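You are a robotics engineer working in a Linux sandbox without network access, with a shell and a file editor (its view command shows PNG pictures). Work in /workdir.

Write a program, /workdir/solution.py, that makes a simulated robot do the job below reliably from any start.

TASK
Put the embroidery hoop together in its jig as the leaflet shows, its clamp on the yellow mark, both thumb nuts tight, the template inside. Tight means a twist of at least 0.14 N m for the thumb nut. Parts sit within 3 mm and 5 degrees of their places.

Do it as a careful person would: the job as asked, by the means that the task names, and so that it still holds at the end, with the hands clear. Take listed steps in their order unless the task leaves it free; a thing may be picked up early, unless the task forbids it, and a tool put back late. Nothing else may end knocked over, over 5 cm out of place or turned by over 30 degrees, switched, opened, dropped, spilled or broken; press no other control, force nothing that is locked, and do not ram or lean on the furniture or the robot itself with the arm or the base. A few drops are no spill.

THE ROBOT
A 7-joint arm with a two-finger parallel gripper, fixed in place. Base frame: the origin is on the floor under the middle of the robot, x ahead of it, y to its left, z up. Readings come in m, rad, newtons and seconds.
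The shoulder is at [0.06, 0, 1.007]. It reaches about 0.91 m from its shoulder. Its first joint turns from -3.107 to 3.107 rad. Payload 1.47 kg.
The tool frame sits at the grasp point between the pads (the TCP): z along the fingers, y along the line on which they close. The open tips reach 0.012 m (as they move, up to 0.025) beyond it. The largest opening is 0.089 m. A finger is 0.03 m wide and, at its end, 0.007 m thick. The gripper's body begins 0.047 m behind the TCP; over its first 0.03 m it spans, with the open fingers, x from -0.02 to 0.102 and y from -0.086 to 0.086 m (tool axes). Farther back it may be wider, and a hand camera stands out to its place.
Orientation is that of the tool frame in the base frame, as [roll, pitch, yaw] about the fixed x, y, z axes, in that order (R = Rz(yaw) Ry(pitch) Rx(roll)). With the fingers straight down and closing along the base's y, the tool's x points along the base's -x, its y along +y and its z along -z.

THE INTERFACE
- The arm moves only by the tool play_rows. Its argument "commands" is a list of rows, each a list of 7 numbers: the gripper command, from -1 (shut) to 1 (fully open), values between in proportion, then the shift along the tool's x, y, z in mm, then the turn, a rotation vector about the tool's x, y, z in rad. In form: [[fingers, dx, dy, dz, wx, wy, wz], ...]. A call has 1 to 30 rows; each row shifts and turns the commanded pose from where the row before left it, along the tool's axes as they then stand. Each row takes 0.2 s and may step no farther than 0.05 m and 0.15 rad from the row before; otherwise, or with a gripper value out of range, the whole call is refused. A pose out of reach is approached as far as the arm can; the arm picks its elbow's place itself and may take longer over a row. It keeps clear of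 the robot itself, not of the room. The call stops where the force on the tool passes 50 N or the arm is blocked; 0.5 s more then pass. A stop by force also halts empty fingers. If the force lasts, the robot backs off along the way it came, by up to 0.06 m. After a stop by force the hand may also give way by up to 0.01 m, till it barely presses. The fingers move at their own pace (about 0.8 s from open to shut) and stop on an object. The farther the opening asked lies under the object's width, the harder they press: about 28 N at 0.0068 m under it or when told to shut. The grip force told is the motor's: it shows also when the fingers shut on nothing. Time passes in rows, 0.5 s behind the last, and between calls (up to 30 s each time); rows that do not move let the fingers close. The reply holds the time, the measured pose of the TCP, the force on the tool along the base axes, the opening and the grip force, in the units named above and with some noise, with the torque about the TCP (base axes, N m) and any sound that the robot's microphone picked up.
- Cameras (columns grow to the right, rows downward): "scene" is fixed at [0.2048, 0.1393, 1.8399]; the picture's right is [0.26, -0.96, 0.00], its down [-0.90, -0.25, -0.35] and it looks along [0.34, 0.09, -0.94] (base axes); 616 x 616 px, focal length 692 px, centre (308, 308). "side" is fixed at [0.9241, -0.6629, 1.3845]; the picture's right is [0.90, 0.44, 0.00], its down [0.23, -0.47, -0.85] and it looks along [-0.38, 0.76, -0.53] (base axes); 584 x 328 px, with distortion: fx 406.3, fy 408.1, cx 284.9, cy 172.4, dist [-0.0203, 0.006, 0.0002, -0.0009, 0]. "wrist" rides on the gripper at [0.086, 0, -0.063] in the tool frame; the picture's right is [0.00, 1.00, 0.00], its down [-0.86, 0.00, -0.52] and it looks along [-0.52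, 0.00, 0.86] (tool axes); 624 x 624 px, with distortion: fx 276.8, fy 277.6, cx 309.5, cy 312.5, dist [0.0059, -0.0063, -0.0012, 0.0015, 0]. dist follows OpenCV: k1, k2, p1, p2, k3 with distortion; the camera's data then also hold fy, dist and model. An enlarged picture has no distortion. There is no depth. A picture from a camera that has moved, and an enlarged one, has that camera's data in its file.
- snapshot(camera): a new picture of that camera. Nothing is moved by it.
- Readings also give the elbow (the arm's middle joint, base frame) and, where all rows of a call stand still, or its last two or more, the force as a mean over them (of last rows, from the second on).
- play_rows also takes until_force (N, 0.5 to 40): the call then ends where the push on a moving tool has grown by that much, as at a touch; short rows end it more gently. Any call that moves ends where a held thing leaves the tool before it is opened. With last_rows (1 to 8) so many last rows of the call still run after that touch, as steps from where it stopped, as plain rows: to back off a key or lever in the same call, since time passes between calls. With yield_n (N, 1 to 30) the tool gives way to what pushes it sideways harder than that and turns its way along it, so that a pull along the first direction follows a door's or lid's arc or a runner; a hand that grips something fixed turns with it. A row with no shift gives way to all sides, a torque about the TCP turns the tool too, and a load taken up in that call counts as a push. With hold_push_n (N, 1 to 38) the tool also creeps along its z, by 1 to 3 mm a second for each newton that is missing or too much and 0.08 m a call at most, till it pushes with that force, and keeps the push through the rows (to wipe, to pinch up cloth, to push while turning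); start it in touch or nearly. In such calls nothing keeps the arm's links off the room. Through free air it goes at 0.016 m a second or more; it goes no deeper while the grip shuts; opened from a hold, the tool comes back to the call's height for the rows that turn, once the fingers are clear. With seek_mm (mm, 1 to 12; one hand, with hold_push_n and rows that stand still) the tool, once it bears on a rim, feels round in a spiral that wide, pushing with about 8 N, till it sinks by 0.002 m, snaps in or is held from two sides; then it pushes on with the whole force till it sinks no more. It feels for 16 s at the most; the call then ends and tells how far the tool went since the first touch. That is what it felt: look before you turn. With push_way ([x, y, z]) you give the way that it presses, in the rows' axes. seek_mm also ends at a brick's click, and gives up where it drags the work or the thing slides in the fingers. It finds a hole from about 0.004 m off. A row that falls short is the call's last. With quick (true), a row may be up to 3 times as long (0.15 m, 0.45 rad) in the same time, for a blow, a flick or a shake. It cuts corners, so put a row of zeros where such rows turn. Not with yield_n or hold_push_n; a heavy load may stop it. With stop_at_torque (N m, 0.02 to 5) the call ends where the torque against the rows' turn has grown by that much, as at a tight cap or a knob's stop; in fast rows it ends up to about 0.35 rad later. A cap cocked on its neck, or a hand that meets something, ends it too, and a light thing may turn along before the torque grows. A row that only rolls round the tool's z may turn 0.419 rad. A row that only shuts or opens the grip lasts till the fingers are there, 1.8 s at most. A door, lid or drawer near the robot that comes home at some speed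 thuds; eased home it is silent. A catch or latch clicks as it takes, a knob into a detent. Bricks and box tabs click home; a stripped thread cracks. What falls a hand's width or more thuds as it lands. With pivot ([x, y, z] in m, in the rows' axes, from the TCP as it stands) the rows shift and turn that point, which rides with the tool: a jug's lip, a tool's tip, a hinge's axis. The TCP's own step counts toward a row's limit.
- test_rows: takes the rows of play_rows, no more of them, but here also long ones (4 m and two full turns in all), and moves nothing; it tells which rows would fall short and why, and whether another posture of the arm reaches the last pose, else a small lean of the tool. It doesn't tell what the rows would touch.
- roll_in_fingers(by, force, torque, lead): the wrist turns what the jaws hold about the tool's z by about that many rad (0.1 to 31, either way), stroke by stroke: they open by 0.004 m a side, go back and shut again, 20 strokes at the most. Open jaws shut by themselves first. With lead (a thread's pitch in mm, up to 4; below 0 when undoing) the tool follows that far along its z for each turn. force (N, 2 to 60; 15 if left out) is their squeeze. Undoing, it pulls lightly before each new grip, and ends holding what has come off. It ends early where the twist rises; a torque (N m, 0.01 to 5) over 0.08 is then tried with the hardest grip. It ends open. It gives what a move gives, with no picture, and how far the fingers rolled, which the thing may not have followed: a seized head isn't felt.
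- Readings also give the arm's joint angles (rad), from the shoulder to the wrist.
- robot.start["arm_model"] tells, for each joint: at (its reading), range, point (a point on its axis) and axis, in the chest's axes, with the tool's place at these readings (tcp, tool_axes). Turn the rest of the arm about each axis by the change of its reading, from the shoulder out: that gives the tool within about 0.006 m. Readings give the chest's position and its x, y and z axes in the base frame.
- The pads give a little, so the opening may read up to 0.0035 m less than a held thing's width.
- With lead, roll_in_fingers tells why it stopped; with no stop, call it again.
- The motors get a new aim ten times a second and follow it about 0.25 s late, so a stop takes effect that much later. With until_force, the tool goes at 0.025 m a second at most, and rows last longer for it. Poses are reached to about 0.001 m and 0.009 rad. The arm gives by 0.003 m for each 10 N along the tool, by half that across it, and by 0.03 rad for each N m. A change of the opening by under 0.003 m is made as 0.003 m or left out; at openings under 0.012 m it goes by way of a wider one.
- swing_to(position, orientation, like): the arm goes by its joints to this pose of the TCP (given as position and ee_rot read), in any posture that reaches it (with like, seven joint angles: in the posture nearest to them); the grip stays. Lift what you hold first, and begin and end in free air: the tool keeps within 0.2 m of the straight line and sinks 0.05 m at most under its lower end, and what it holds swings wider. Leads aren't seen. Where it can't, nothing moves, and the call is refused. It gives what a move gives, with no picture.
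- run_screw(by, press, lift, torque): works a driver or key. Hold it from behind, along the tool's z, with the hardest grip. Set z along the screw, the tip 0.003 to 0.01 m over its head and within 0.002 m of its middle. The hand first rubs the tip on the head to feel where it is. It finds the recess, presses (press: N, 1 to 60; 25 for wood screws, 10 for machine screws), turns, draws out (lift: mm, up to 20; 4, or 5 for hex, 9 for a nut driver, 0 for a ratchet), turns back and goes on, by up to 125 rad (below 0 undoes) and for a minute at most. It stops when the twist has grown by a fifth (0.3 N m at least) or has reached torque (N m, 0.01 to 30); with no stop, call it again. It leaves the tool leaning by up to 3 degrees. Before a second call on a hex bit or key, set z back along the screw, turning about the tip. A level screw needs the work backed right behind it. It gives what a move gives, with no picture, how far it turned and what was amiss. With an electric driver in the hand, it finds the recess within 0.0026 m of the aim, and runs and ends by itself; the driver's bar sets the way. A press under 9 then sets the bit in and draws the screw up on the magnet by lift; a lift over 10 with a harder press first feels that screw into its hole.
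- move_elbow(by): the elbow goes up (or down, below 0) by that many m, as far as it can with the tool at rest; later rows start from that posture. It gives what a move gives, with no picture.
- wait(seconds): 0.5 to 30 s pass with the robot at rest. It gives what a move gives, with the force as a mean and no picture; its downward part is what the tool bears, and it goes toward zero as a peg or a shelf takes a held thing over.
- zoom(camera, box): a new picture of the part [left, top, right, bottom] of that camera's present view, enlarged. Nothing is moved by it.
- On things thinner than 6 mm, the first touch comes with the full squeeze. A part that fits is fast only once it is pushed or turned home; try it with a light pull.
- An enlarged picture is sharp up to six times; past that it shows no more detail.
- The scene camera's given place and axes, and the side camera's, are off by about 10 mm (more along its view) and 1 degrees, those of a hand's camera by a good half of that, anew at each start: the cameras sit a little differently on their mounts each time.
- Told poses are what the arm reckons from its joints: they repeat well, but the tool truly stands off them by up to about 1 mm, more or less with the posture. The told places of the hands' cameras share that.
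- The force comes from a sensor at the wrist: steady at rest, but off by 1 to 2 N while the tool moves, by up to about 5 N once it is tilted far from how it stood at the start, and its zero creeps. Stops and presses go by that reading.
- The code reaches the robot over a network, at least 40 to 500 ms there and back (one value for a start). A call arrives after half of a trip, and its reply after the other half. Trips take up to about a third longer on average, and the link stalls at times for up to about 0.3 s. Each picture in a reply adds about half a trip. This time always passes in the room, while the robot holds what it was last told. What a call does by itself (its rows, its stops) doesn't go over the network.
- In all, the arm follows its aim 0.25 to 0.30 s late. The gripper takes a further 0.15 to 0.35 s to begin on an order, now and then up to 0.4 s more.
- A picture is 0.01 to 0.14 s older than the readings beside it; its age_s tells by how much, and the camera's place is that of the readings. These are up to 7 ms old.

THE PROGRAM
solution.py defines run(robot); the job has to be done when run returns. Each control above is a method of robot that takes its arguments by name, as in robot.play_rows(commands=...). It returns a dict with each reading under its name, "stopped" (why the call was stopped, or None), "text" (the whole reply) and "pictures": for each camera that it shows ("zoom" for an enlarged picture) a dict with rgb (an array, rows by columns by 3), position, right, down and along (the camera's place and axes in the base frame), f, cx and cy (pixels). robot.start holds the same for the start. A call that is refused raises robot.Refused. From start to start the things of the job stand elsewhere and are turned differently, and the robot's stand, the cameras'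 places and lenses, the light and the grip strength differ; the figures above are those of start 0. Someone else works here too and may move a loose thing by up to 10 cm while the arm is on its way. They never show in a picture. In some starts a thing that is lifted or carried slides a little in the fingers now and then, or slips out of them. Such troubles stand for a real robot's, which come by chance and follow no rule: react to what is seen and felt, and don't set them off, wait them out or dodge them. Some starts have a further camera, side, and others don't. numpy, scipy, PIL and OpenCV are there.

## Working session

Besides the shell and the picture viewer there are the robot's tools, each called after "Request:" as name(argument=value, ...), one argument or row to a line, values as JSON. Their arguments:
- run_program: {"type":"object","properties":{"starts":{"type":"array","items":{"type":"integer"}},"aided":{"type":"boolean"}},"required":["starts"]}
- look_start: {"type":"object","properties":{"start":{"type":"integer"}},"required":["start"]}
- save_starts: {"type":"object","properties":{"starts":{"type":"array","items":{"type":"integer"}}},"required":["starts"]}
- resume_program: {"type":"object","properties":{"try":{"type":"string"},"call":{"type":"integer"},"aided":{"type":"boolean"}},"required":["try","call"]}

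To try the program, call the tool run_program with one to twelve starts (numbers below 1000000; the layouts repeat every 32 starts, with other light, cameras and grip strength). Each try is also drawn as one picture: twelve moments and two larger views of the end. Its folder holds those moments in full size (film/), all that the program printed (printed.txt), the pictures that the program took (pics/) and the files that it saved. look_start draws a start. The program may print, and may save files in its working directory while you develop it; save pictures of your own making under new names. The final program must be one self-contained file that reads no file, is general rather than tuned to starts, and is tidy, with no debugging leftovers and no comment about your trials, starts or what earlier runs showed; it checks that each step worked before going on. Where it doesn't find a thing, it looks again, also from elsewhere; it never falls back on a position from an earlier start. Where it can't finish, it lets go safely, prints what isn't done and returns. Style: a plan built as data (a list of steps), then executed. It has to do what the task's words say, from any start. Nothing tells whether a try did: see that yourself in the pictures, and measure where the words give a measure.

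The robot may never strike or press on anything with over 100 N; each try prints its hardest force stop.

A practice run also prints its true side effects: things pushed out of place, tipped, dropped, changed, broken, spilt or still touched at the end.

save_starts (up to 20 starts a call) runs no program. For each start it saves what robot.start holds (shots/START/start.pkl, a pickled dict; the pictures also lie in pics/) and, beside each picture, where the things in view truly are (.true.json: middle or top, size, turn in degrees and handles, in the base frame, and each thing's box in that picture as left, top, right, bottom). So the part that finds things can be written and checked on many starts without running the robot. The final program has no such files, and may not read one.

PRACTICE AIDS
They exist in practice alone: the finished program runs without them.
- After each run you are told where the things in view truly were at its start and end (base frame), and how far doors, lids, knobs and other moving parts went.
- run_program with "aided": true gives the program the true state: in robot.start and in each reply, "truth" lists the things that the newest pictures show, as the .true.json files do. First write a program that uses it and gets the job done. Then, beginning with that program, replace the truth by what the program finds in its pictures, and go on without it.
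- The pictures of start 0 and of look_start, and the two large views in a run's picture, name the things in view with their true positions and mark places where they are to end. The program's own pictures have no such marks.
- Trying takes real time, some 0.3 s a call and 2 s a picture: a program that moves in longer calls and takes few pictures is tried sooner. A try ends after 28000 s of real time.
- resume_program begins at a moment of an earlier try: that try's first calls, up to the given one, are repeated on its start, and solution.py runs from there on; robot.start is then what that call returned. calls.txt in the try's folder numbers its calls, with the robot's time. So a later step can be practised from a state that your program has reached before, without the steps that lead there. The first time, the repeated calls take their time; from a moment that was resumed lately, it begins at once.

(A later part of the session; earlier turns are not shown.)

View /workdir/runs/001_start0/pics/001_zoom.png

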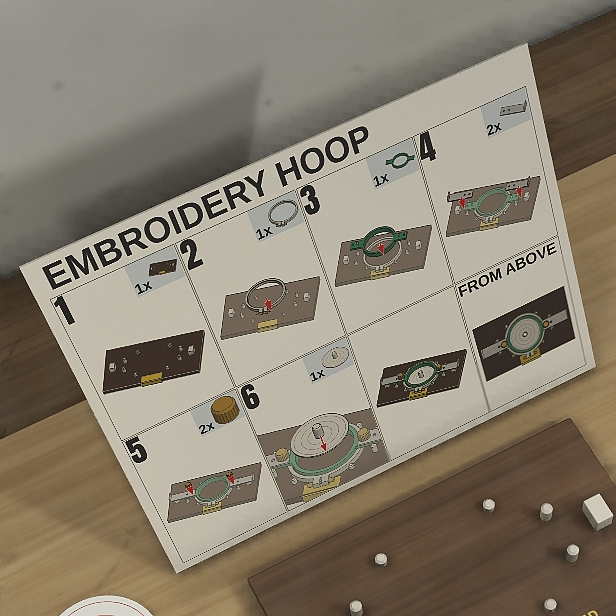

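View /workdir/runs/001_start0/pics/002_zoom.png

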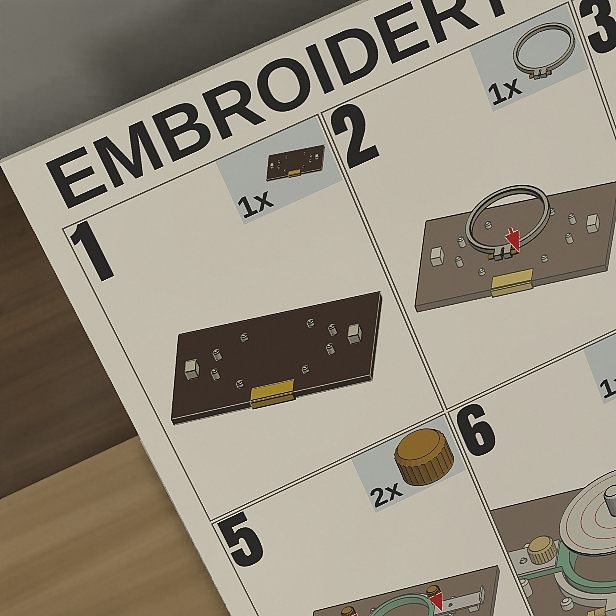

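View /workdir/runs/001_start0/pics/003_zoom.png

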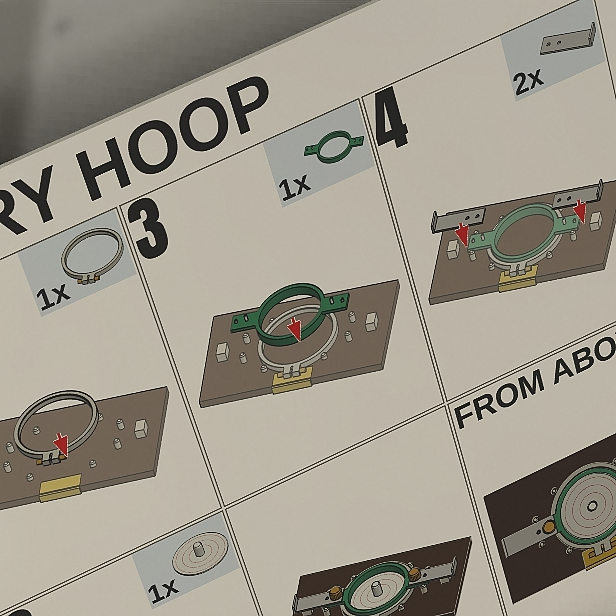

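View /workdir/runs/001_start0/pics/004_zoom.png

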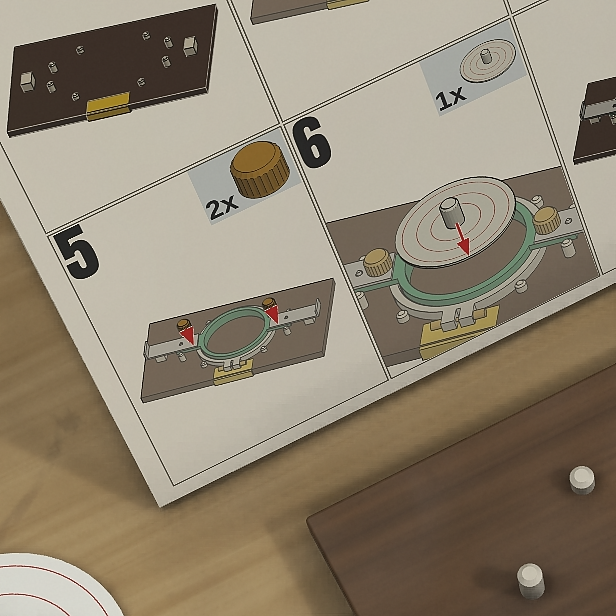

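View /workdir/runs/001_start0/pics/005_zoom.png

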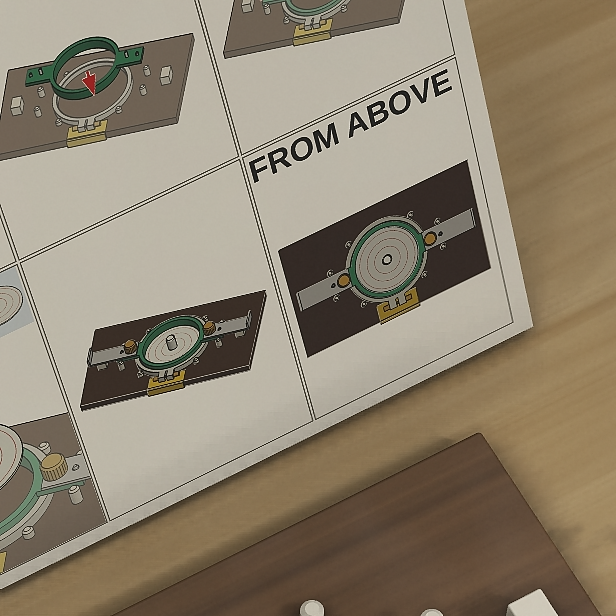

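View /workdir/runs/001_start0/pics/006_zoom.png

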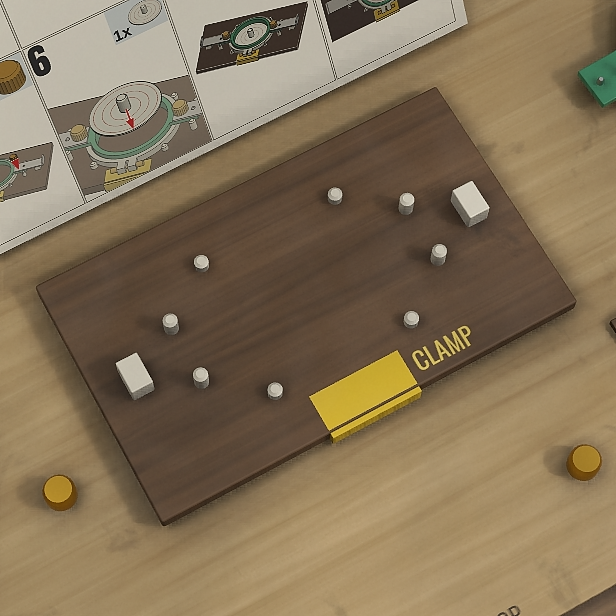

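View /workdir/runs/001_start0/pics/007_zoom.png

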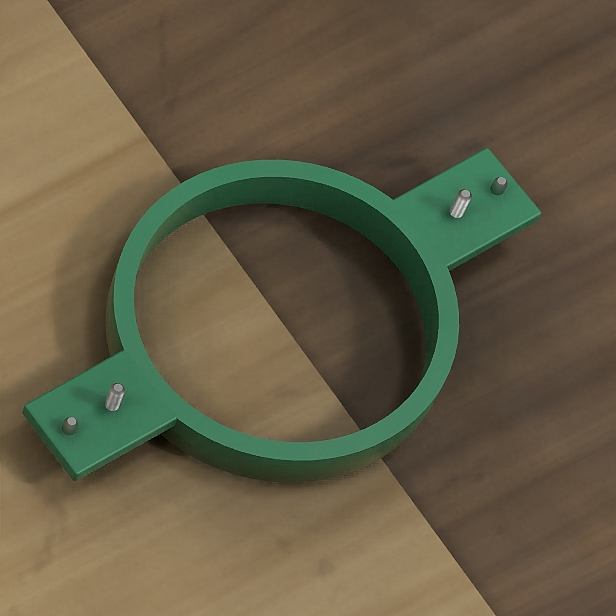

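View /workdir/runs/001_start0/pics/008_zoom.png

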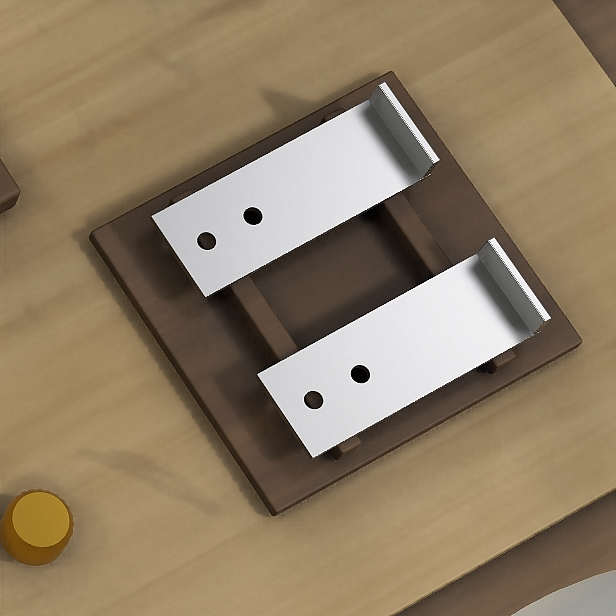

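View /workdir/runs/001_start0/pics/009_zoom.png

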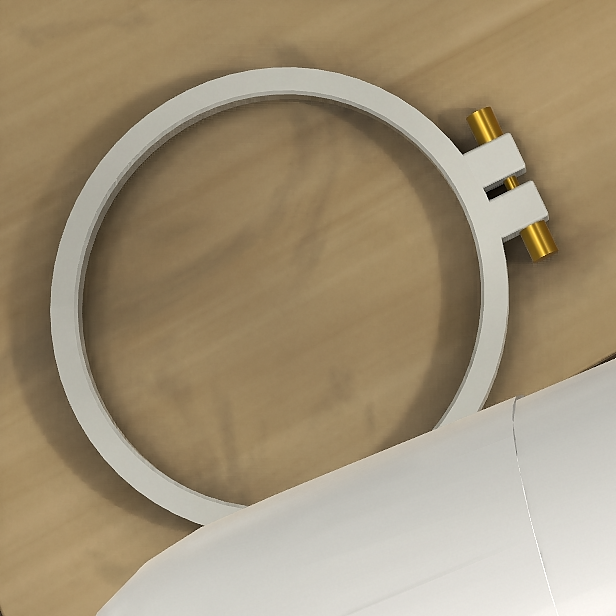

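View /workdir/runs/001_start0/pics/010_zoom.png

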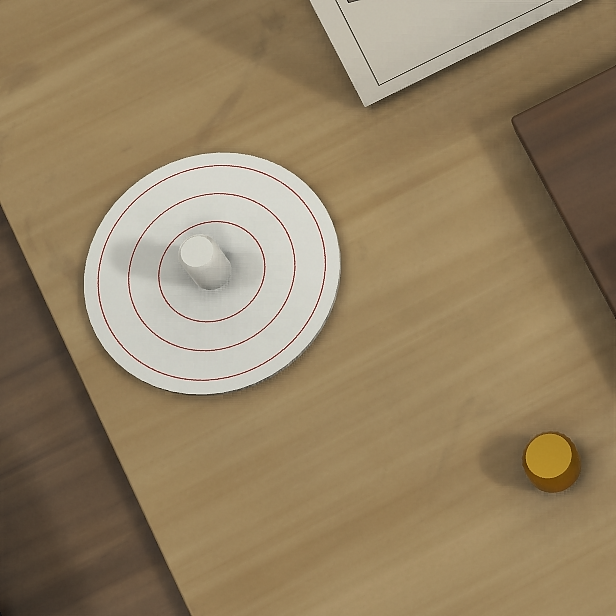

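View /workdir/runs/001_start0/pics/012_zoom.png

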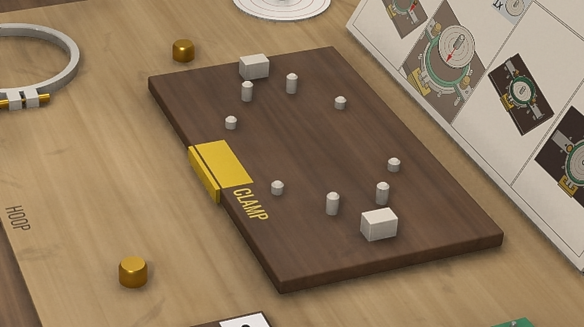

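View /workdir/runs/001_start0/pics/013_zoom.png

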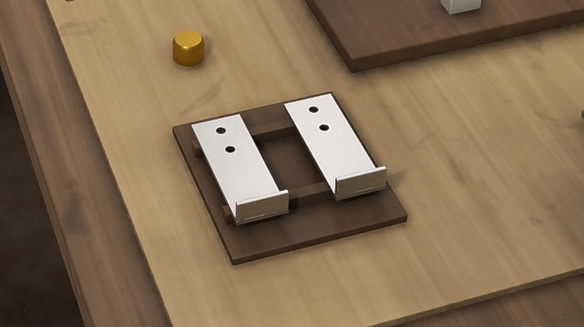

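View /workdir/runs/001_start0/pics/014_zoom.png

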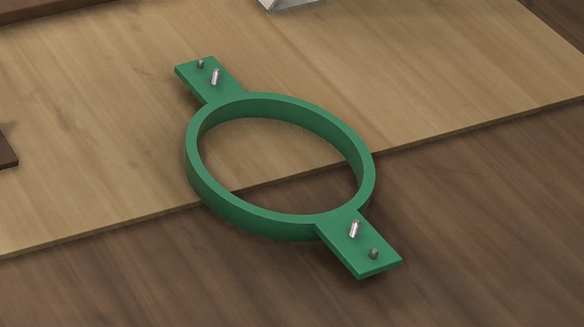

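View /workdir/runs/001_start0/pics/015_zoom.png

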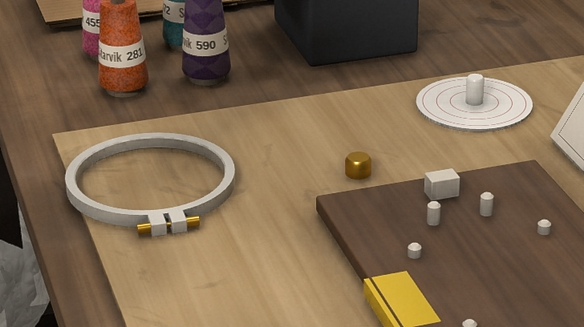

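```bash
cd /workdir; mkdir -p dev; cat > dev/sheet.py <<'EOF'
import sys,pickle,numpy as np,cv2
def sheet(ims,cols,out,size=None):
    if size: ims=[cv2.resize(i,size,interpolation=cv2.INTER_AREA) for i in ims]
    h=max(i.shape[0] for i in ims); w=max(i.shape[1] for i in ims)
    rows=(len(ims)+cols-1)//cols
    S=np.zeros((rows*h,cols*w,3),np.uint8)
    for k,i in enumerate(ims):
        S[k//cols*h:k//cols*h+i.shape[0],k%cols*w:k%cols*w+i.shape[1]]=i
    cv2.imwrite(out,S)
if __name__=="__main__":
    sheet([cv2.imread(p) for p in sys.argv[3:]],int(sys.argv[2]),sys.argv[1])
EOF
python3 dev/sheet.py dev/s1.png 3 shots/{1,2,3,4,5,6}/pics/000_scene.png
python3 dev/sheet.py dev/s2.png 3 shots/{7,8,9,10,11,12}/pics/000_scene.png
python3 - <<'EOF'
import pickle,json,numpy as np
for s in range(16):
    d=pickle.load(open(f'shots/{s}/start.pkl','rb'))
    print(s,d['position'],d['ee_rot'],d['chest position'],list(d['pictures']),d['pictures']['scene']['position'],d['pictures']['scene']['f'],d['pictures']['scene']['rgb'].shape, d['pictures']['wrist']['f'], d['joint angles'])
    t=json.load(open(f'shots/{s}/pics/000_scene.true.json'))['things']
    print('    ',[(x['name'][:8],x['centre'],x['yaw']) for x in t])
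    print('    ',[x['size'] for x in t])
EOF
```

```text
0 [0.3803, -0.0933, 1.0822] [3.141, 0.0, -3.141] [-0.0001, 0.0001, 1.0069] ['scene', 'wrist', 'side'] [0.2048 0.1393 1.8399] 692.3 (616, 616, 3) 276.8 [-1.587, -0.897, 0.796, 2.124, 0.599, 1.709, 2.217]
     [('outer ri', [0.295, 0.266, 0.751], 42.0), ('inner ri', [0.893, 0.023, 0.761], 137.0), ('hoop arm', [0.636, -0.064, 0.769], -45.0), ('hoop arm', [0.68, -0.021, 0.769], -45.0), ('centring', [0.472, 0.522, 0.76], 153.0), ('thumb nu', [0.55, 0.034, 0.754], 116.0), ('thumb nu', [0.434, 0.362, 0.754], 17.0), ('arm rest', [0.658, -0.043, 0.753], -45.0)]
     [[0.137, 0.152, 0.011], [0.2, 0.12, 0.03], [0.088, 0.032, 0.016], [0.088, 0.032, 0.016], [0.104, 0.104, 0.028], [0.022, 0.021, 0.016], [0.022, 0.021, 0.016], [0.12, 0.11, 0.015]]
1 [0.3811, 0.1135, 1.0805] [3.141, 0.0, -3.142] [-0.0001, -0.0, 1.0068] ['scene', 'wrist', 'side'] [-0.011   0.0159  2.1145] 783.8 (616, 616, 3) 276.8 [1.267, -0.642, -0.656, 2.14, -0.374, 1.538, -2.414]
     [('outer ri', [0.288, 0.264, 0.751], 126.0), ('inner ri', [0.835, 0.034, 0.761], -84.0), ('hoop arm', [0.636, -0.064, 0.769], -45.0), ('hoop arm', [0.68, -0.021, 0.769], -45.0), ('centring', [0.385, 0.506, 0.76], 121.0), ('thumb nu', [0.557, -0.019, 0.754], 5.0), ('thumb nu', [0.339, 0.37, 0.754], 117.0), ('hoop jig', [0.61, 0.242, 0.763], -45.0), ('hoop boa', [0.633, 0.265, 0.743], -45.0)]
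     [[0.137, 0.152, 0.011], [0.2, 0.12, 0.03], [0.088, 0.032, 0.016], [0.088, 0.032, 0.016], [0.104, 0.104, 0.028], [0.022, 0.021, 0.016], [0.022, 0.021, 0.016], [0.32, 0.194, 0.034], [0.72, 0.6, 0.006]]
2 [0.3944, 0.0693, 1.0806] [-3.14, 0.0, 3.142] [0.0001, 0.0001, 1.007] ['scene', 'wrist', 'side'] [0.2166 0.0515 1.8542] 592.1 (616, 616, 3) 276.8 [1.461, -0.829, -0.803, 2.114, -0.562, 1.662, -2.347]
     [('outer ri', [0.285, 0.256, 0.751], 32.0), ('inner ri', [0.892, 0.032, 0.761], -162.0), ('hoop arm', [0.636, -0.064, 0.769], -45.0), ('hoop arm', [0.68, -0.021, 0.769], -45.0), ('centring', [0.487, 0.541, 0.76], 23.0), ('thumb nu', [0.404, 0.12, 0.754], -97.0), ('thumb nu', [0.378, 0.466, 0.754], 143.0), ('hoop jig', [0.61, 0.242, 0.763], -45.0), ('arm rest', [0.658, -0.043, 0.753], -45.0)]
     [[0.137, 0.152, 0.011], [0.2, 0.12, 0.03], [0.088, 0.032, 0.016], [0.088, 0.032, 0.016], [0.104, 0.104, 0.028], [0.022, 0.021, 0.016], [0.022, 0.021, 0.016], [0.32, 0.194, 0.034], [0.12, 0.11, 0.015]]
3 [0.3359, -0.3623, 1.0273] [3.14, 0.0, -3.139] [0.0, -0.0001, 1.0072] ['scene', 'wrist', 'side'] [ 0.649  -0.1005  1.809 ] 645.1 (616, 616, 3) 276.8 [-0.89, -0.077, -0.028, 1.953, -0.002, 1.267, 2.222]
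     [('outer ri', [0.326, 0.043, 0.751], 73.0), ('inner ri', [0.631, -0.555, 0.761], 13.0), ('hoop arm', [0.354, -0.445, 0.769], -90.0), ('hoop arm', [0.416, -0.445, 0.769], -90.0), ('centring', [0.591, 0.085, 0.76], 73.0), ('thumb nu', [0.303, -0.162, 0.754], 113.0), ('thumb nu', [0.343, -0.296, 0.754], -25.0), ('arm rest', [0.385, -0.445, 0.753], -90.0), ('hoop jig', [0.553, -0.21, 0.763], -90.0), ('hoop boa', [0.585, -0.21, 0.743], -90.0)]
     [[0.137, 0.152, 0.011], [0.2, 0.12, 0.03], [0.088, 0.032, 0.016], [0.088, 0.032, 0.016], [0.104, 0.104, 0.028], [0.022, 0.021, 0.016], [0.022, 0.021, 0.016], [0.12, 0.11, 0.015], [0.32, 0.194, 0.034], [0.72, 0.6, 0.006]]
4 [0.4084, 0.1645, 1.0775] [3.141, 0.0, 3.141] [0.0, -0.0001, 1.0069] ['scene', 'wrist', 'side'] [ 0.5713 -0.1083  1.8491] 584.2 (616, 616, 3) 276.8 [1.265, -0.422, -0.66, 2.039, -0.257, 1.449, -2.459]
     [('outer ri', [0.331, 0.368, 0.751], 56.0), ('inner ri', [0.884, 0.071, 0.761], -31.0), ('hoop arm', [0.671, -0.029, 0.769], -45.0), ('hoop arm', [0.715, 0.015, 0.769], -45.0), ('centring', [0.47, 0.554, 0.76], -124.0), ('thumb nu', [0.446, 0.237, 0.754], 67.0), ('thumb nu', [0.478, 0.393, 0.754], 95.0), ('hoop jig', [0.646, 0.278, 0.763], -45.0), ('hoop boa', [0.668, 0.3, 0.743], -45.0)]
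     [[0.137, 0.152, 0.011], [0.2, 0.12, 0.03], [0.088, 0.032, 0.016], [0.088, 0.032, 0.016], [0.104, 0.104, 0.028], [0.022, 0.021, 0.016], [0.022, 0.021, 0.016], [0.32, 0.194, 0.034], [0.72, 0.6, 0.006]]
5 [0.4053, 0.3088, 1.0395] [-3.14, 0.0, -3.142] [0.0, 0.0, 1.007] ['scene', 'wrist', 'side'] [ 0.5073 -0.0553  1.7525] 582.4 (616, 616, 3) 276.8 [0.731, -0.054, 0.0, 1.894, -0.002, 1.304, -2.41]
     [('outer ri', [0.311, 0.423, 0.751], 61.0), ('inner ri', [0.907, 0.132, 0.761], -125.0), ('hoop arm', [0.671, 0.042, 0.769], -45.0), ('hoop arm', [0.715, 0.085, 0.769], -45.0), ('centring', [0.454, 0.509, 0.76], -124.0), ('thumb nu', [0.616, 0.146, 0.754], -110.0), ('thumb nu', [0.451, 0.28, 0.754], 92.0), ('hoop jig', [0.646, 0.348, 0.763], -45.0), ('orange b', [0.204, 0.525, 0.787], 115.0), ('purple b', [0.259, 0.58, 0.787], -105.0), ('hoop boa', [0.668, 0.371, 0.743], -45.0)]
     [[0.137, 0.152, 0.011], [0.2, 0.12, 0.03], [0.088, 0.032, 0.016], [0.088, 0.032, 0.016], [0.104, 0.104, 0.028], [0.022, 0.021, 0.016], [0.022, 0.021, 0.016], [0.32, 0.194, 0.034], [0.046, 0.044, 0.095], [0.046, 0.044, 0.095], [0.72, 0.6, 0.006]]
6 [0.3802, 0.0946, 1.0841] [3.141, 0.0, 3.142] [-0.0001, -0.0, 1.007] ['scene', 'wrist', 'side'] [ 0.2276 -0.226   1.7809] 631.8 (616, 616, 3) 276.8 [1.138, -0.634, -0.599, 2.15, -0.34, 1.539, -2.496]
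     [('outer ri', [0.338, 0.053, 0.751], 140.0), ('inner ri', [0.62, -0.46, 0.761], 2.0), ('hoop arm', [0.354, -0.395, 0.769], -90.0), ('hoop arm', [0.416, -0.395, 0.769], -90.0), ('centring', [0.544, 0.086, 0.76], 10.0), ('thumb nu', [0.43, -0.12, 0.754], -5.0), ('thumb nu', [0.286, -0.131, 0.754], -77.0), ('orange b', [0.365, 0.277, 0.787], 70.0), ('purple b', [0.443, 0.277, 0.787], -150.0), ('pink ban', [0.365, 0.355, 0.787], 0.0), ('order la', [0.565, 0.325, 0.815], -90.0), ('teal ban', [0.443, 0.355, 0.787], 140.0), ('label fe', [0.591, 0.325, 0.777], -90.0)]
     [[0.137, 0.152, 0.011], [0.2, 0.12, 0.03], [0.088, 0.032, 0.016], [0.088, 0.032, 0.016], [0.104, 0.104, 0.028], [0.022, 0.021, 0.016], [0.022, 0.021, 0.016], [0.046, 0.044, 0.095], [0.046, 0.044, 0.095], [0.046, 0.044, 0.095], [0.076, 0.114, 0.0], [0.046, 0.044, 0.095], [0.12, 0.118, 0.075]]
7 [0.472, 0.25, 1.0821] [3.142, 0.002, -3.141] [-0.0001, 0.0, 1.007] ['scene', 'wrist', 'side'] [0.7392 0.3527 2.1412] 842.6 (616, 616, 3) 276.8 [0.492, 0.012, 0.054, 1.698, -0.002, 1.431, -2.595]
     [('outer ri', [0.224, 0.446, 0.751], 144.0), ('inner ri', [0.714, 0.119, 0.761], -53.0), ('hoop arm', [0.53, 0.042, 0.769], -45.0), ('hoop arm', [0.573, 0.086, 0.769], -45.0), ('centring', [0.32, 0.575, 0.76], 47.0), ('thumb nu', [0.25, 0.276, 0.754], -116.0), ('thumb nu', [0.474, 0.2, 0.754], 123.0), ('hoop jig', [0.504, 0.349, 0.763], -45.0), ('hoop boa', [0.527, 0.371, 0.743], -45.0), ('arm rest', [0.552, 0.064, 0.753], -45.0), ('leaflet', [0.667, 0.512, 0.879], -45.0)]
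     [[0.137, 0.152, 0.011], [0.2, 0.12, 0.03], [0.088, 0.032, 0.016], [0.088, 0.032, 0.016], [0.104, 0.104, 0.028], [0.022, 0.021, 0.016], [0.022, 0.021, 0.016], [0.32, 0.194, 0.034], [0.72, 0.6, 0.006], [0.12, 0.11, 0.015], [0.42, 0.193, 0.265]]
8 [0.3514, 0.1523, 1.0318] [-3.138, 0.003, -3.138] [0.0, 0.0, 1.007] ['scene', 'wrist', 'side'] [0.1947 0.2944 1.7655] 623.2 (616, 616, 3) 276.8 [1.045, -0.579, -0.438, 2.327, -0.244, 1.356, -2.421]
     [('outer ri', [0.257, 0.449, 0.751], 58.0), ('inner ri', [0.799, 0.136, 0.761], -76.0), ('hoop arm', [0.6, 0.042, 0.769], -45.0), ('hoop arm', [0.644, 0.085, 0.769], -45.0), ('centring', [0.428, 0.562, 0.76], 45.0), ('thumb nu', [0.364, 0.352, 0.754], -7.0), ('thumb nu', [0.356, 0.244, 0.754], -168.0), ('arm rest', [0.622, 0.064, 0.753], -45.0), ('hoop jig', [0.575, 0.348, 0.763], -45.0), ('hoop boa', [0.598, 0.371, 0.743], -45.0)]
     [[0.137, 0.152, 0.011], [0.2, 0.12, 0.03], [0.088, 0.032, 0.016], [0.088, 0.032, 0.016], [0.104, 0.104, 0.028], [0.022, 0.021, 0.016], [0.022, 0.021, 0.016], [0.12, 0.11, 0.015], [0.32, 0.194, 0.034], [0.72, 0.6, 0.006]]
9 [0.3014, 0.3756, 1.0203] [3.14, 0.0, -3.142] [0.0001, 0.0001, 1.0071] ['scene', 'wrist', 'side'] [ 0.2935 -0.016   1.8276] 690.4 (616, 616, 3) 276.8 [0.979, -0.106, 0.019, 2.005, 0.002, 1.241, -2.145]Traceback (most recent call last):
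  File "<stdin>", line 6, in <module>
KeyError: 'yaw'
```

View /workdir/dev/s1.png

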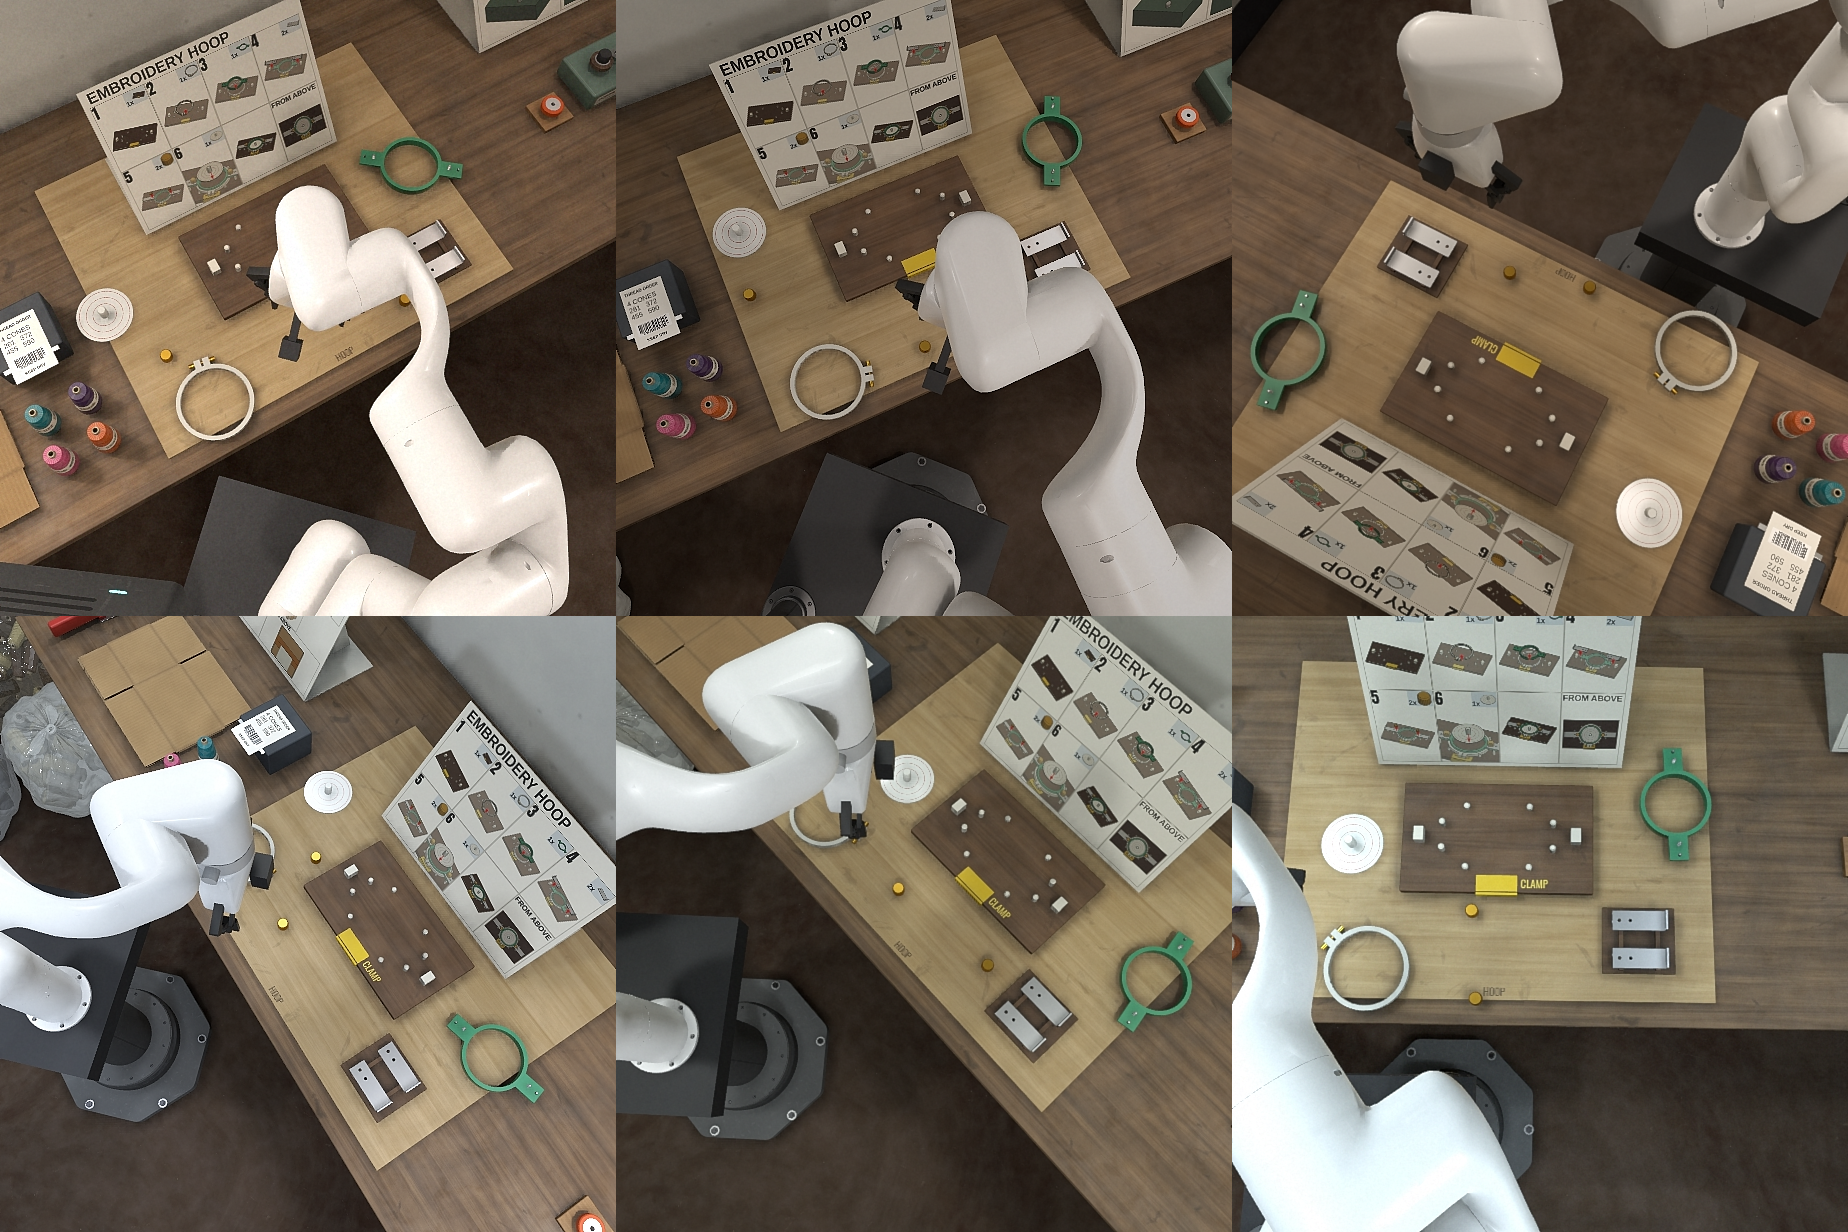

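View /workdir/dev/s2.png

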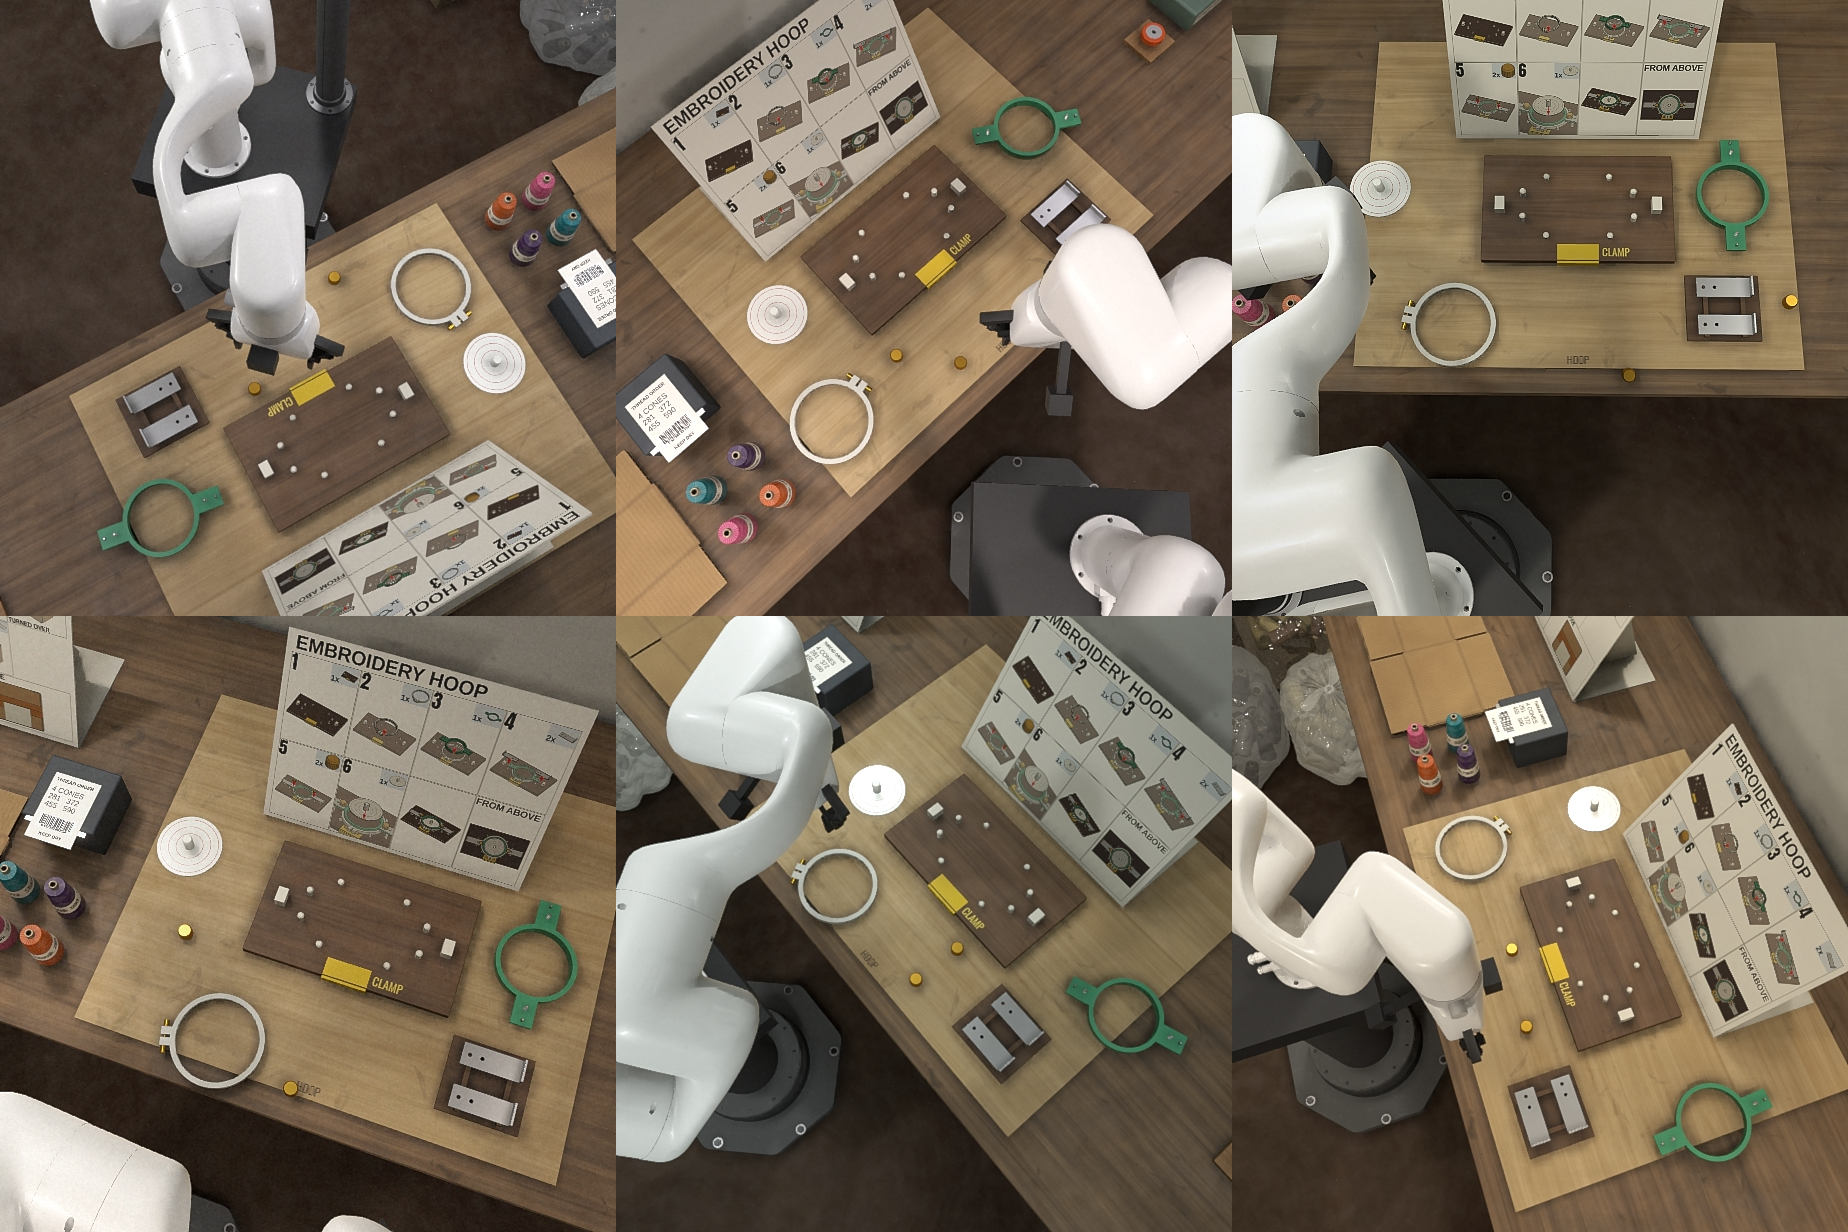

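```bash
cd /workdir; python3 - <<'EOF'
import pickle,json,numpy as np,glob
allnames={}
for s in range(16):
    d=pickle.load(open(f'shots/{s}/start.pkl','rb'))
    T=[]
    for f in glob.glob(f'shots/{s}/pics/*.true.json'):
        for x in json.load(open(f))['things']:
            if not any(y['name']==x['name'] and y.get('centre')==x.get('centre') for y in T): T.append(x)
    arms=[x for x in T if x['name']=='hoop arm']
    yaw=np.radians(arms[0]['yaw'])
    R=np.array([[np.cos(yaw),-np.sin(yaw)],[np.sin(yaw),np.cos(yaw)]])
    rest=np.mean([a['centre'][:2] for a in arms],0)
    jig=rest-R@np.array([0.235,-0.168])
    j=[x for x in T if x['name']=='hoop jig']
    print(s,'jig',jig.round(3),j[0]['centre'] if j else None,arms[0]['yaw'],'shoulder in jig',(R.T@(np.array([.06,0])-jig)).round(3),list(d['pictures']), 'tcp',d['position'])
    o=[]
    for x in T:
        if 'centre' not in x: allnames[x['name']]=x; continue
        p=R.T@(np.array(x['centre'][:2])-jig)
        if x['name'] in('outer ring','inner ring','centring template','thumb nut'):
            o.append(f"{x['name'][:5]} {p[0]:.3f},{p[1]:.3f},{x['foot_top_z'][0]:.3f} y{(x.get('yaw',0)-arms[0]['yaw']+180)%360-180:.0f} t{x.get('tilt')} r{np.hypot(x['centre'][0]-.06,x['centre'][1]):.2f}")
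        else: allnames[x['name']]=(p.round(3),x.get('size'),x.get('foot_top_z'))
    print('    ',' | '.join(sorted(o)))
for k,v in allnames.items(): print(k,v)
EOF
```

```text
0 jig [0.611 0.242] None -45.0 shoulder in jig [-0.218 -0.561] ['scene', 'wrist', 'side'] tcp [0.3803, -0.0933, 1.0822]
     centr -0.296,0.100,0.746 y-162 t0 r0.67 | inner 0.355,0.044,0.746 y-178 t0 r0.83 | outer -0.240,-0.207,0.746 y87 t0 r0.35 | thumb -0.209,-0.040,0.746 y62 t0 r0.52 | thumb 0.105,-0.190,0.746 y161 t0 r0.49
1 jig [0.611 0.242] [0.61, 0.242, 0.763] -45.0 shoulder in jig [-0.218 -0.561] ['scene', 'wrist', 'side'] tcp [0.3811, 0.1135, 1.0805]
     centr -0.346,0.027,0.746 y166 t0 r0.60 | inner 0.306,0.011,0.746 y-39 t0 r0.78 | outer -0.243,-0.213,0.746 y171 t0 r0.35 | thumb -0.282,-0.102,0.746 y162 t0 r0.46 | thumb 0.147,-0.223,0.746 y50 t0 r0.50
2 jig [0.611 0.242] [0.61, 0.242, 0.763] -45.0 shoulder in jig [-0.218 -0.561] ['scene', 'wrist', 'side'] tcp [0.3944, 0.0693, 1.0806]
     centr -0.299,0.124,0.746 y68 t0 r0.69 | inner 0.348,0.050,0.746 y-117 t0 r0.83 | outer -0.240,-0.221,0.746 y77 t0 r0.34 | thumb -0.060,-0.233,0.746 y-52 t0 r0.36 | thumb -0.323,-0.006,0.746 y-172 t0 r0.56
3 jig [ 0.553 -0.21 ] [0.553, -0.21, 0.763] -90.0 shoulder in jig [-0.21  -0.493] ['scene', 'wrist', 'side'] tcp [0.3359, -0.3623, 1.0273]
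     centr -0.295,0.038,0.746 y163 t0 r0.54 | inner 0.345,0.078,0.746 y103 t0 r0.80 | outer -0.253,-0.227,0.746 y163 t0 r0.27 | thumb -0.048,-0.250,0.746 y-157 t0 r0.29 | thumb 0.086,-0.210,0.746 y65 t0 r0.41
4 jig [0.646 0.278] [0.646, 0.278, 0.763] -45.0 shoulder in jig [-0.218 -0.611] ['scene', 'wrist', 'side'] tcp [0.4084, 0.1645, 1.0775]
     centr -0.319,0.071,0.746 y-79 t0 r0.69 | inner 0.315,0.022,0.746 y14 t0 r0.83 | outer -0.286,-0.159,0.746 y101 t0 r0.46 | thumb -0.112,-0.170,0.746 y112 t0 r0.45 | thumb -0.200,-0.037,0.746 y140 t0 r0.57
5 jig [0.646 0.348] [0.646, 0.348, 0.763] -45.0 shoulder in jig [-0.168 -0.66 ] ['scene', 'wrist', 'side'] tcp [0.4053, 0.3088, 1.0395]
     centr -0.249,-0.022,0.746 y-79 t0 r0.64 | inner 0.338,0.032,0.746 y-80 t0 r0.86 | outer -0.289,-0.184,0.746 y106 t0 r0.49 | thumb -0.089,-0.186,0.746 y137 t0 r0.48 | thumb 0.122,-0.164,0.746 y-65 t0 r0.57
6 jig [ 0.553 -0.16 ] None -90.0 shoulder in jig [-0.16  -0.493] ['scene', 'wrist', 'side'] tcp [0.3802, 0.0946, 1.0841]
     centr -0.246,-0.009,0.746 y100 t0 r0.49 | inner 0.300,0.067,0.746 y92 t0 r0.72 | outer -0.213,-0.215,0.746 y-130 t0 r0.28 | thumb -0.029,-0.267,0.746 y13 t0 r0.26 | thumb -0.040,-0.123,0.746 y85 t0 r0.39
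7 jig [0.504 0.349] [0.504, 0.349, 0.763] -45.0 shoulder in jig [-0.067 -0.561] ['scene', 'wrist', 'side'] tcp [0.472, 0.25, 1.0821]
     centr -0.290,0.030,0.746 y92 t0 r0.63 | inner 0.311,-0.014,0.746 y-8 t0 r0.66 | outer -0.267,-0.129,0.746 y-171 t0 r0.48 | thumb -0.128,-0.231,0.746 y-71 t0 r0.34 | thumb 0.084,-0.127,0.746 y168 t0 r0.46
8 jig [0.575 0.348] [0.575, 0.348, 0.763] -45.0 shoulder in jig [-0.117 -0.61 ] ['scene', 'wrist', 'side'] tcp [0.3514, 0.1523, 1.0318]
     centr -0.255,0.047,0.746 y90 t0 r0.67 | inner 0.309,0.008,0.746 y-31 t0 r0.75 | outer -0.296,-0.154,0.746 y103 t0 r0.49 | thumb -0.081,-0.228,0.746 y-123 t0 r0.38 | thumb -0.151,-0.146,0.746 y38 t0 r0.47
9 jig [0.646 0.278] [0.646, 0.278, 0.763] -45.0 shoulder in jig [-0.218 -0.611] ['scene', 'wrist', 'side'] tcp [0.3014, 0.3756, 1.0203]
     centr -0.336,0.040,0.746 y85 t0 r0.66 | inner 0.260,0.027,0.746 y90 t0 r0.80 | outer -0.208,-0.198,0.746 y-101 t0 r0.41 | thumb 0.080,-0.279,0.739 y129 t17 r0.45 | thumb 0.343,-0.159,0.746 y99 t0 r0.72
10 jig [0.646 0.348] None -45.0 shoulder in jig [-0.168 -0.66 ] ['scene', 'wrist', 'side'] tcp [0.454, -0.0912, 1.0219]
     centr -0.302,0.044,0.746 y-99 t0 r0.72 | inner 0.260,0.028,0.746 y90 t0 r0.81 | outer -0.153,-0.234,0.746 y-76 t0 r0.43 | thumb -0.023,-0.263,0.746 y90 t0 r0.42 | thumb -0.252,-0.094,0.746 y-157 t0 r0.57
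11 jig [ 0.603 -0.16 ] [0.603, -0.16, 0.763] -90.0 shoulder in jig [-0.16  -0.543] ['scene', 'wrist', 'side'] tcp [0.3999, -0.0197, 1.0471]
     centr -0.242,-0.043,0.746 y-180 t0 r0.51 | inner 0.343,0.002,0.746 y-160 t0 r0.74 | outer -0.143,-0.218,0.746 y-61 t0 r0.33 | thumb 0.079,-0.218,0.746 y129 t0 r0.40 | thumb 0.083,-0.131,0.746 y25 t0 r0.48
12 jig [ 0.553 -0.16 ] [0.553, -0.16, 0.763] -90.0 shoulder in jig [-0.16  -0.493] ['scene', 'wrist', 'side'] tcp [0.3051, -0.2546, 0.9968]
     centr -0.282,0.102,0.746 y-6 t0 r0.61 | inner 0.335,0.074,0.746 y93 t0 r0.75 | outer -0.275,-0.146,0.746 y-158 t0 r0.37 | thumb -0.049,-0.143,0.746 y-157 t0 r0.37 | thumb 0.092,-0.162,0.746 y-155 t0 r0.42
13 jig [0.646 0.278] None -45.0 shoulder in jig [-0.218 -0.611] ['scene', 'wrist', 'side'] tcp [0.234, 0.3022, 1.0573]
     centr -0.316,0.087,0.746 y-170 t0 r0.70 | inner 0.352,0.024,0.746 y159 t0 r0.85 | outer -0.302,-0.066,0.746 y-95 t0 r0.55 | thumb -0.065,-0.189,0.746 y158 t0 r0.45 | thumb -0.115,-0.207,0.746 y129 t0 r0.42
14 jig [0.54  0.313] [0.54, 0.313, 0.763] -45.0 shoulder in jig [-0.118 -0.56 ] ['scene', 'wrist', 'side'] tcp [0.4775, 0.0446, 1.0701]
     centr -0.297,0.126,0.746 y-20 t0 r0.71 | inner 0.325,0.066,0.746 y-119 t0 r0.77 | outer -0.272,-0.030,0.746 y91 t0 r0.55 | thumb -0.138,-0.188,0.746 y34 t0 r0.37 | thumb 0.010,-0.126,0.746 y-143 t0 r0.45
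15 jig [0.646 0.207] None -45.0 shoulder in jig [-0.268 -0.56 ] ['scene', 'wrist', 'side'] tcp [0.3051, 0.4148, 1.0262]
     centr -0.295,-0.027,0.746 y119 t0 r0.53 | inner 0.356,0.011,0.746 y17 t0 r0.85 | outer -0.213,-0.224,0.746 y-49 t0 r0.34 | thumb -0.027,-0.276,0.739 y-77 t21 r0.37 | thumb 0.062,-0.246,0.746 y10 t0 r0.46
hoop arm (array([ 0.235, -0.137]), [0.088, 0.032, 0.016], [0.761, 0.777])
arm rest (array([ 0.235, -0.168]), [0.12, 0.11, 0.015], [0.746, 0.761])
hoop jig (array([0., 0.]), [0.32, 0.194, 0.034], [0.746, 0.779])
hoop board (array([-0.   ,  0.032]), [0.72, 0.6, 0.006], [0.74, 0.746])
orange banded cone (array([-0.437, -0.188]), [0.046, 0.044, 0.095], [0.74, 0.835])
purple banded cone (array([-0.437, -0.11 ]), [0.046, 0.044, 0.095], [0.74, 0.835])
pink banded cone (array([-0.515, -0.188]), [0.046, 0.044, 0.095], [0.74, 0.835])
order label (array([-0.486,  0.012]), [0.076, 0.114, 0.0], [0.814, 0.816])
teal banded cone (array([-0.515, -0.109]), [0.046, 0.044, 0.095], [0.74, 0.835])
label feeder (array([-0.485,  0.038]), [0.12, 0.118, 0.075], [0.74, 0.815])
leaflet (array([-0.  ,  0.23]), [0.42, 0.193, 0.265], [0.746, 1.011])
order carton right bottom flap (array([-0.655, -0.193]), None, None)
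order carton right wall (array([-0.655, -0.098]), None, None)
order carton right top flap (array([-0.655, -0.003]), None, None)
order carton back wall (array([-0.685, -0.098]), None, None)
```

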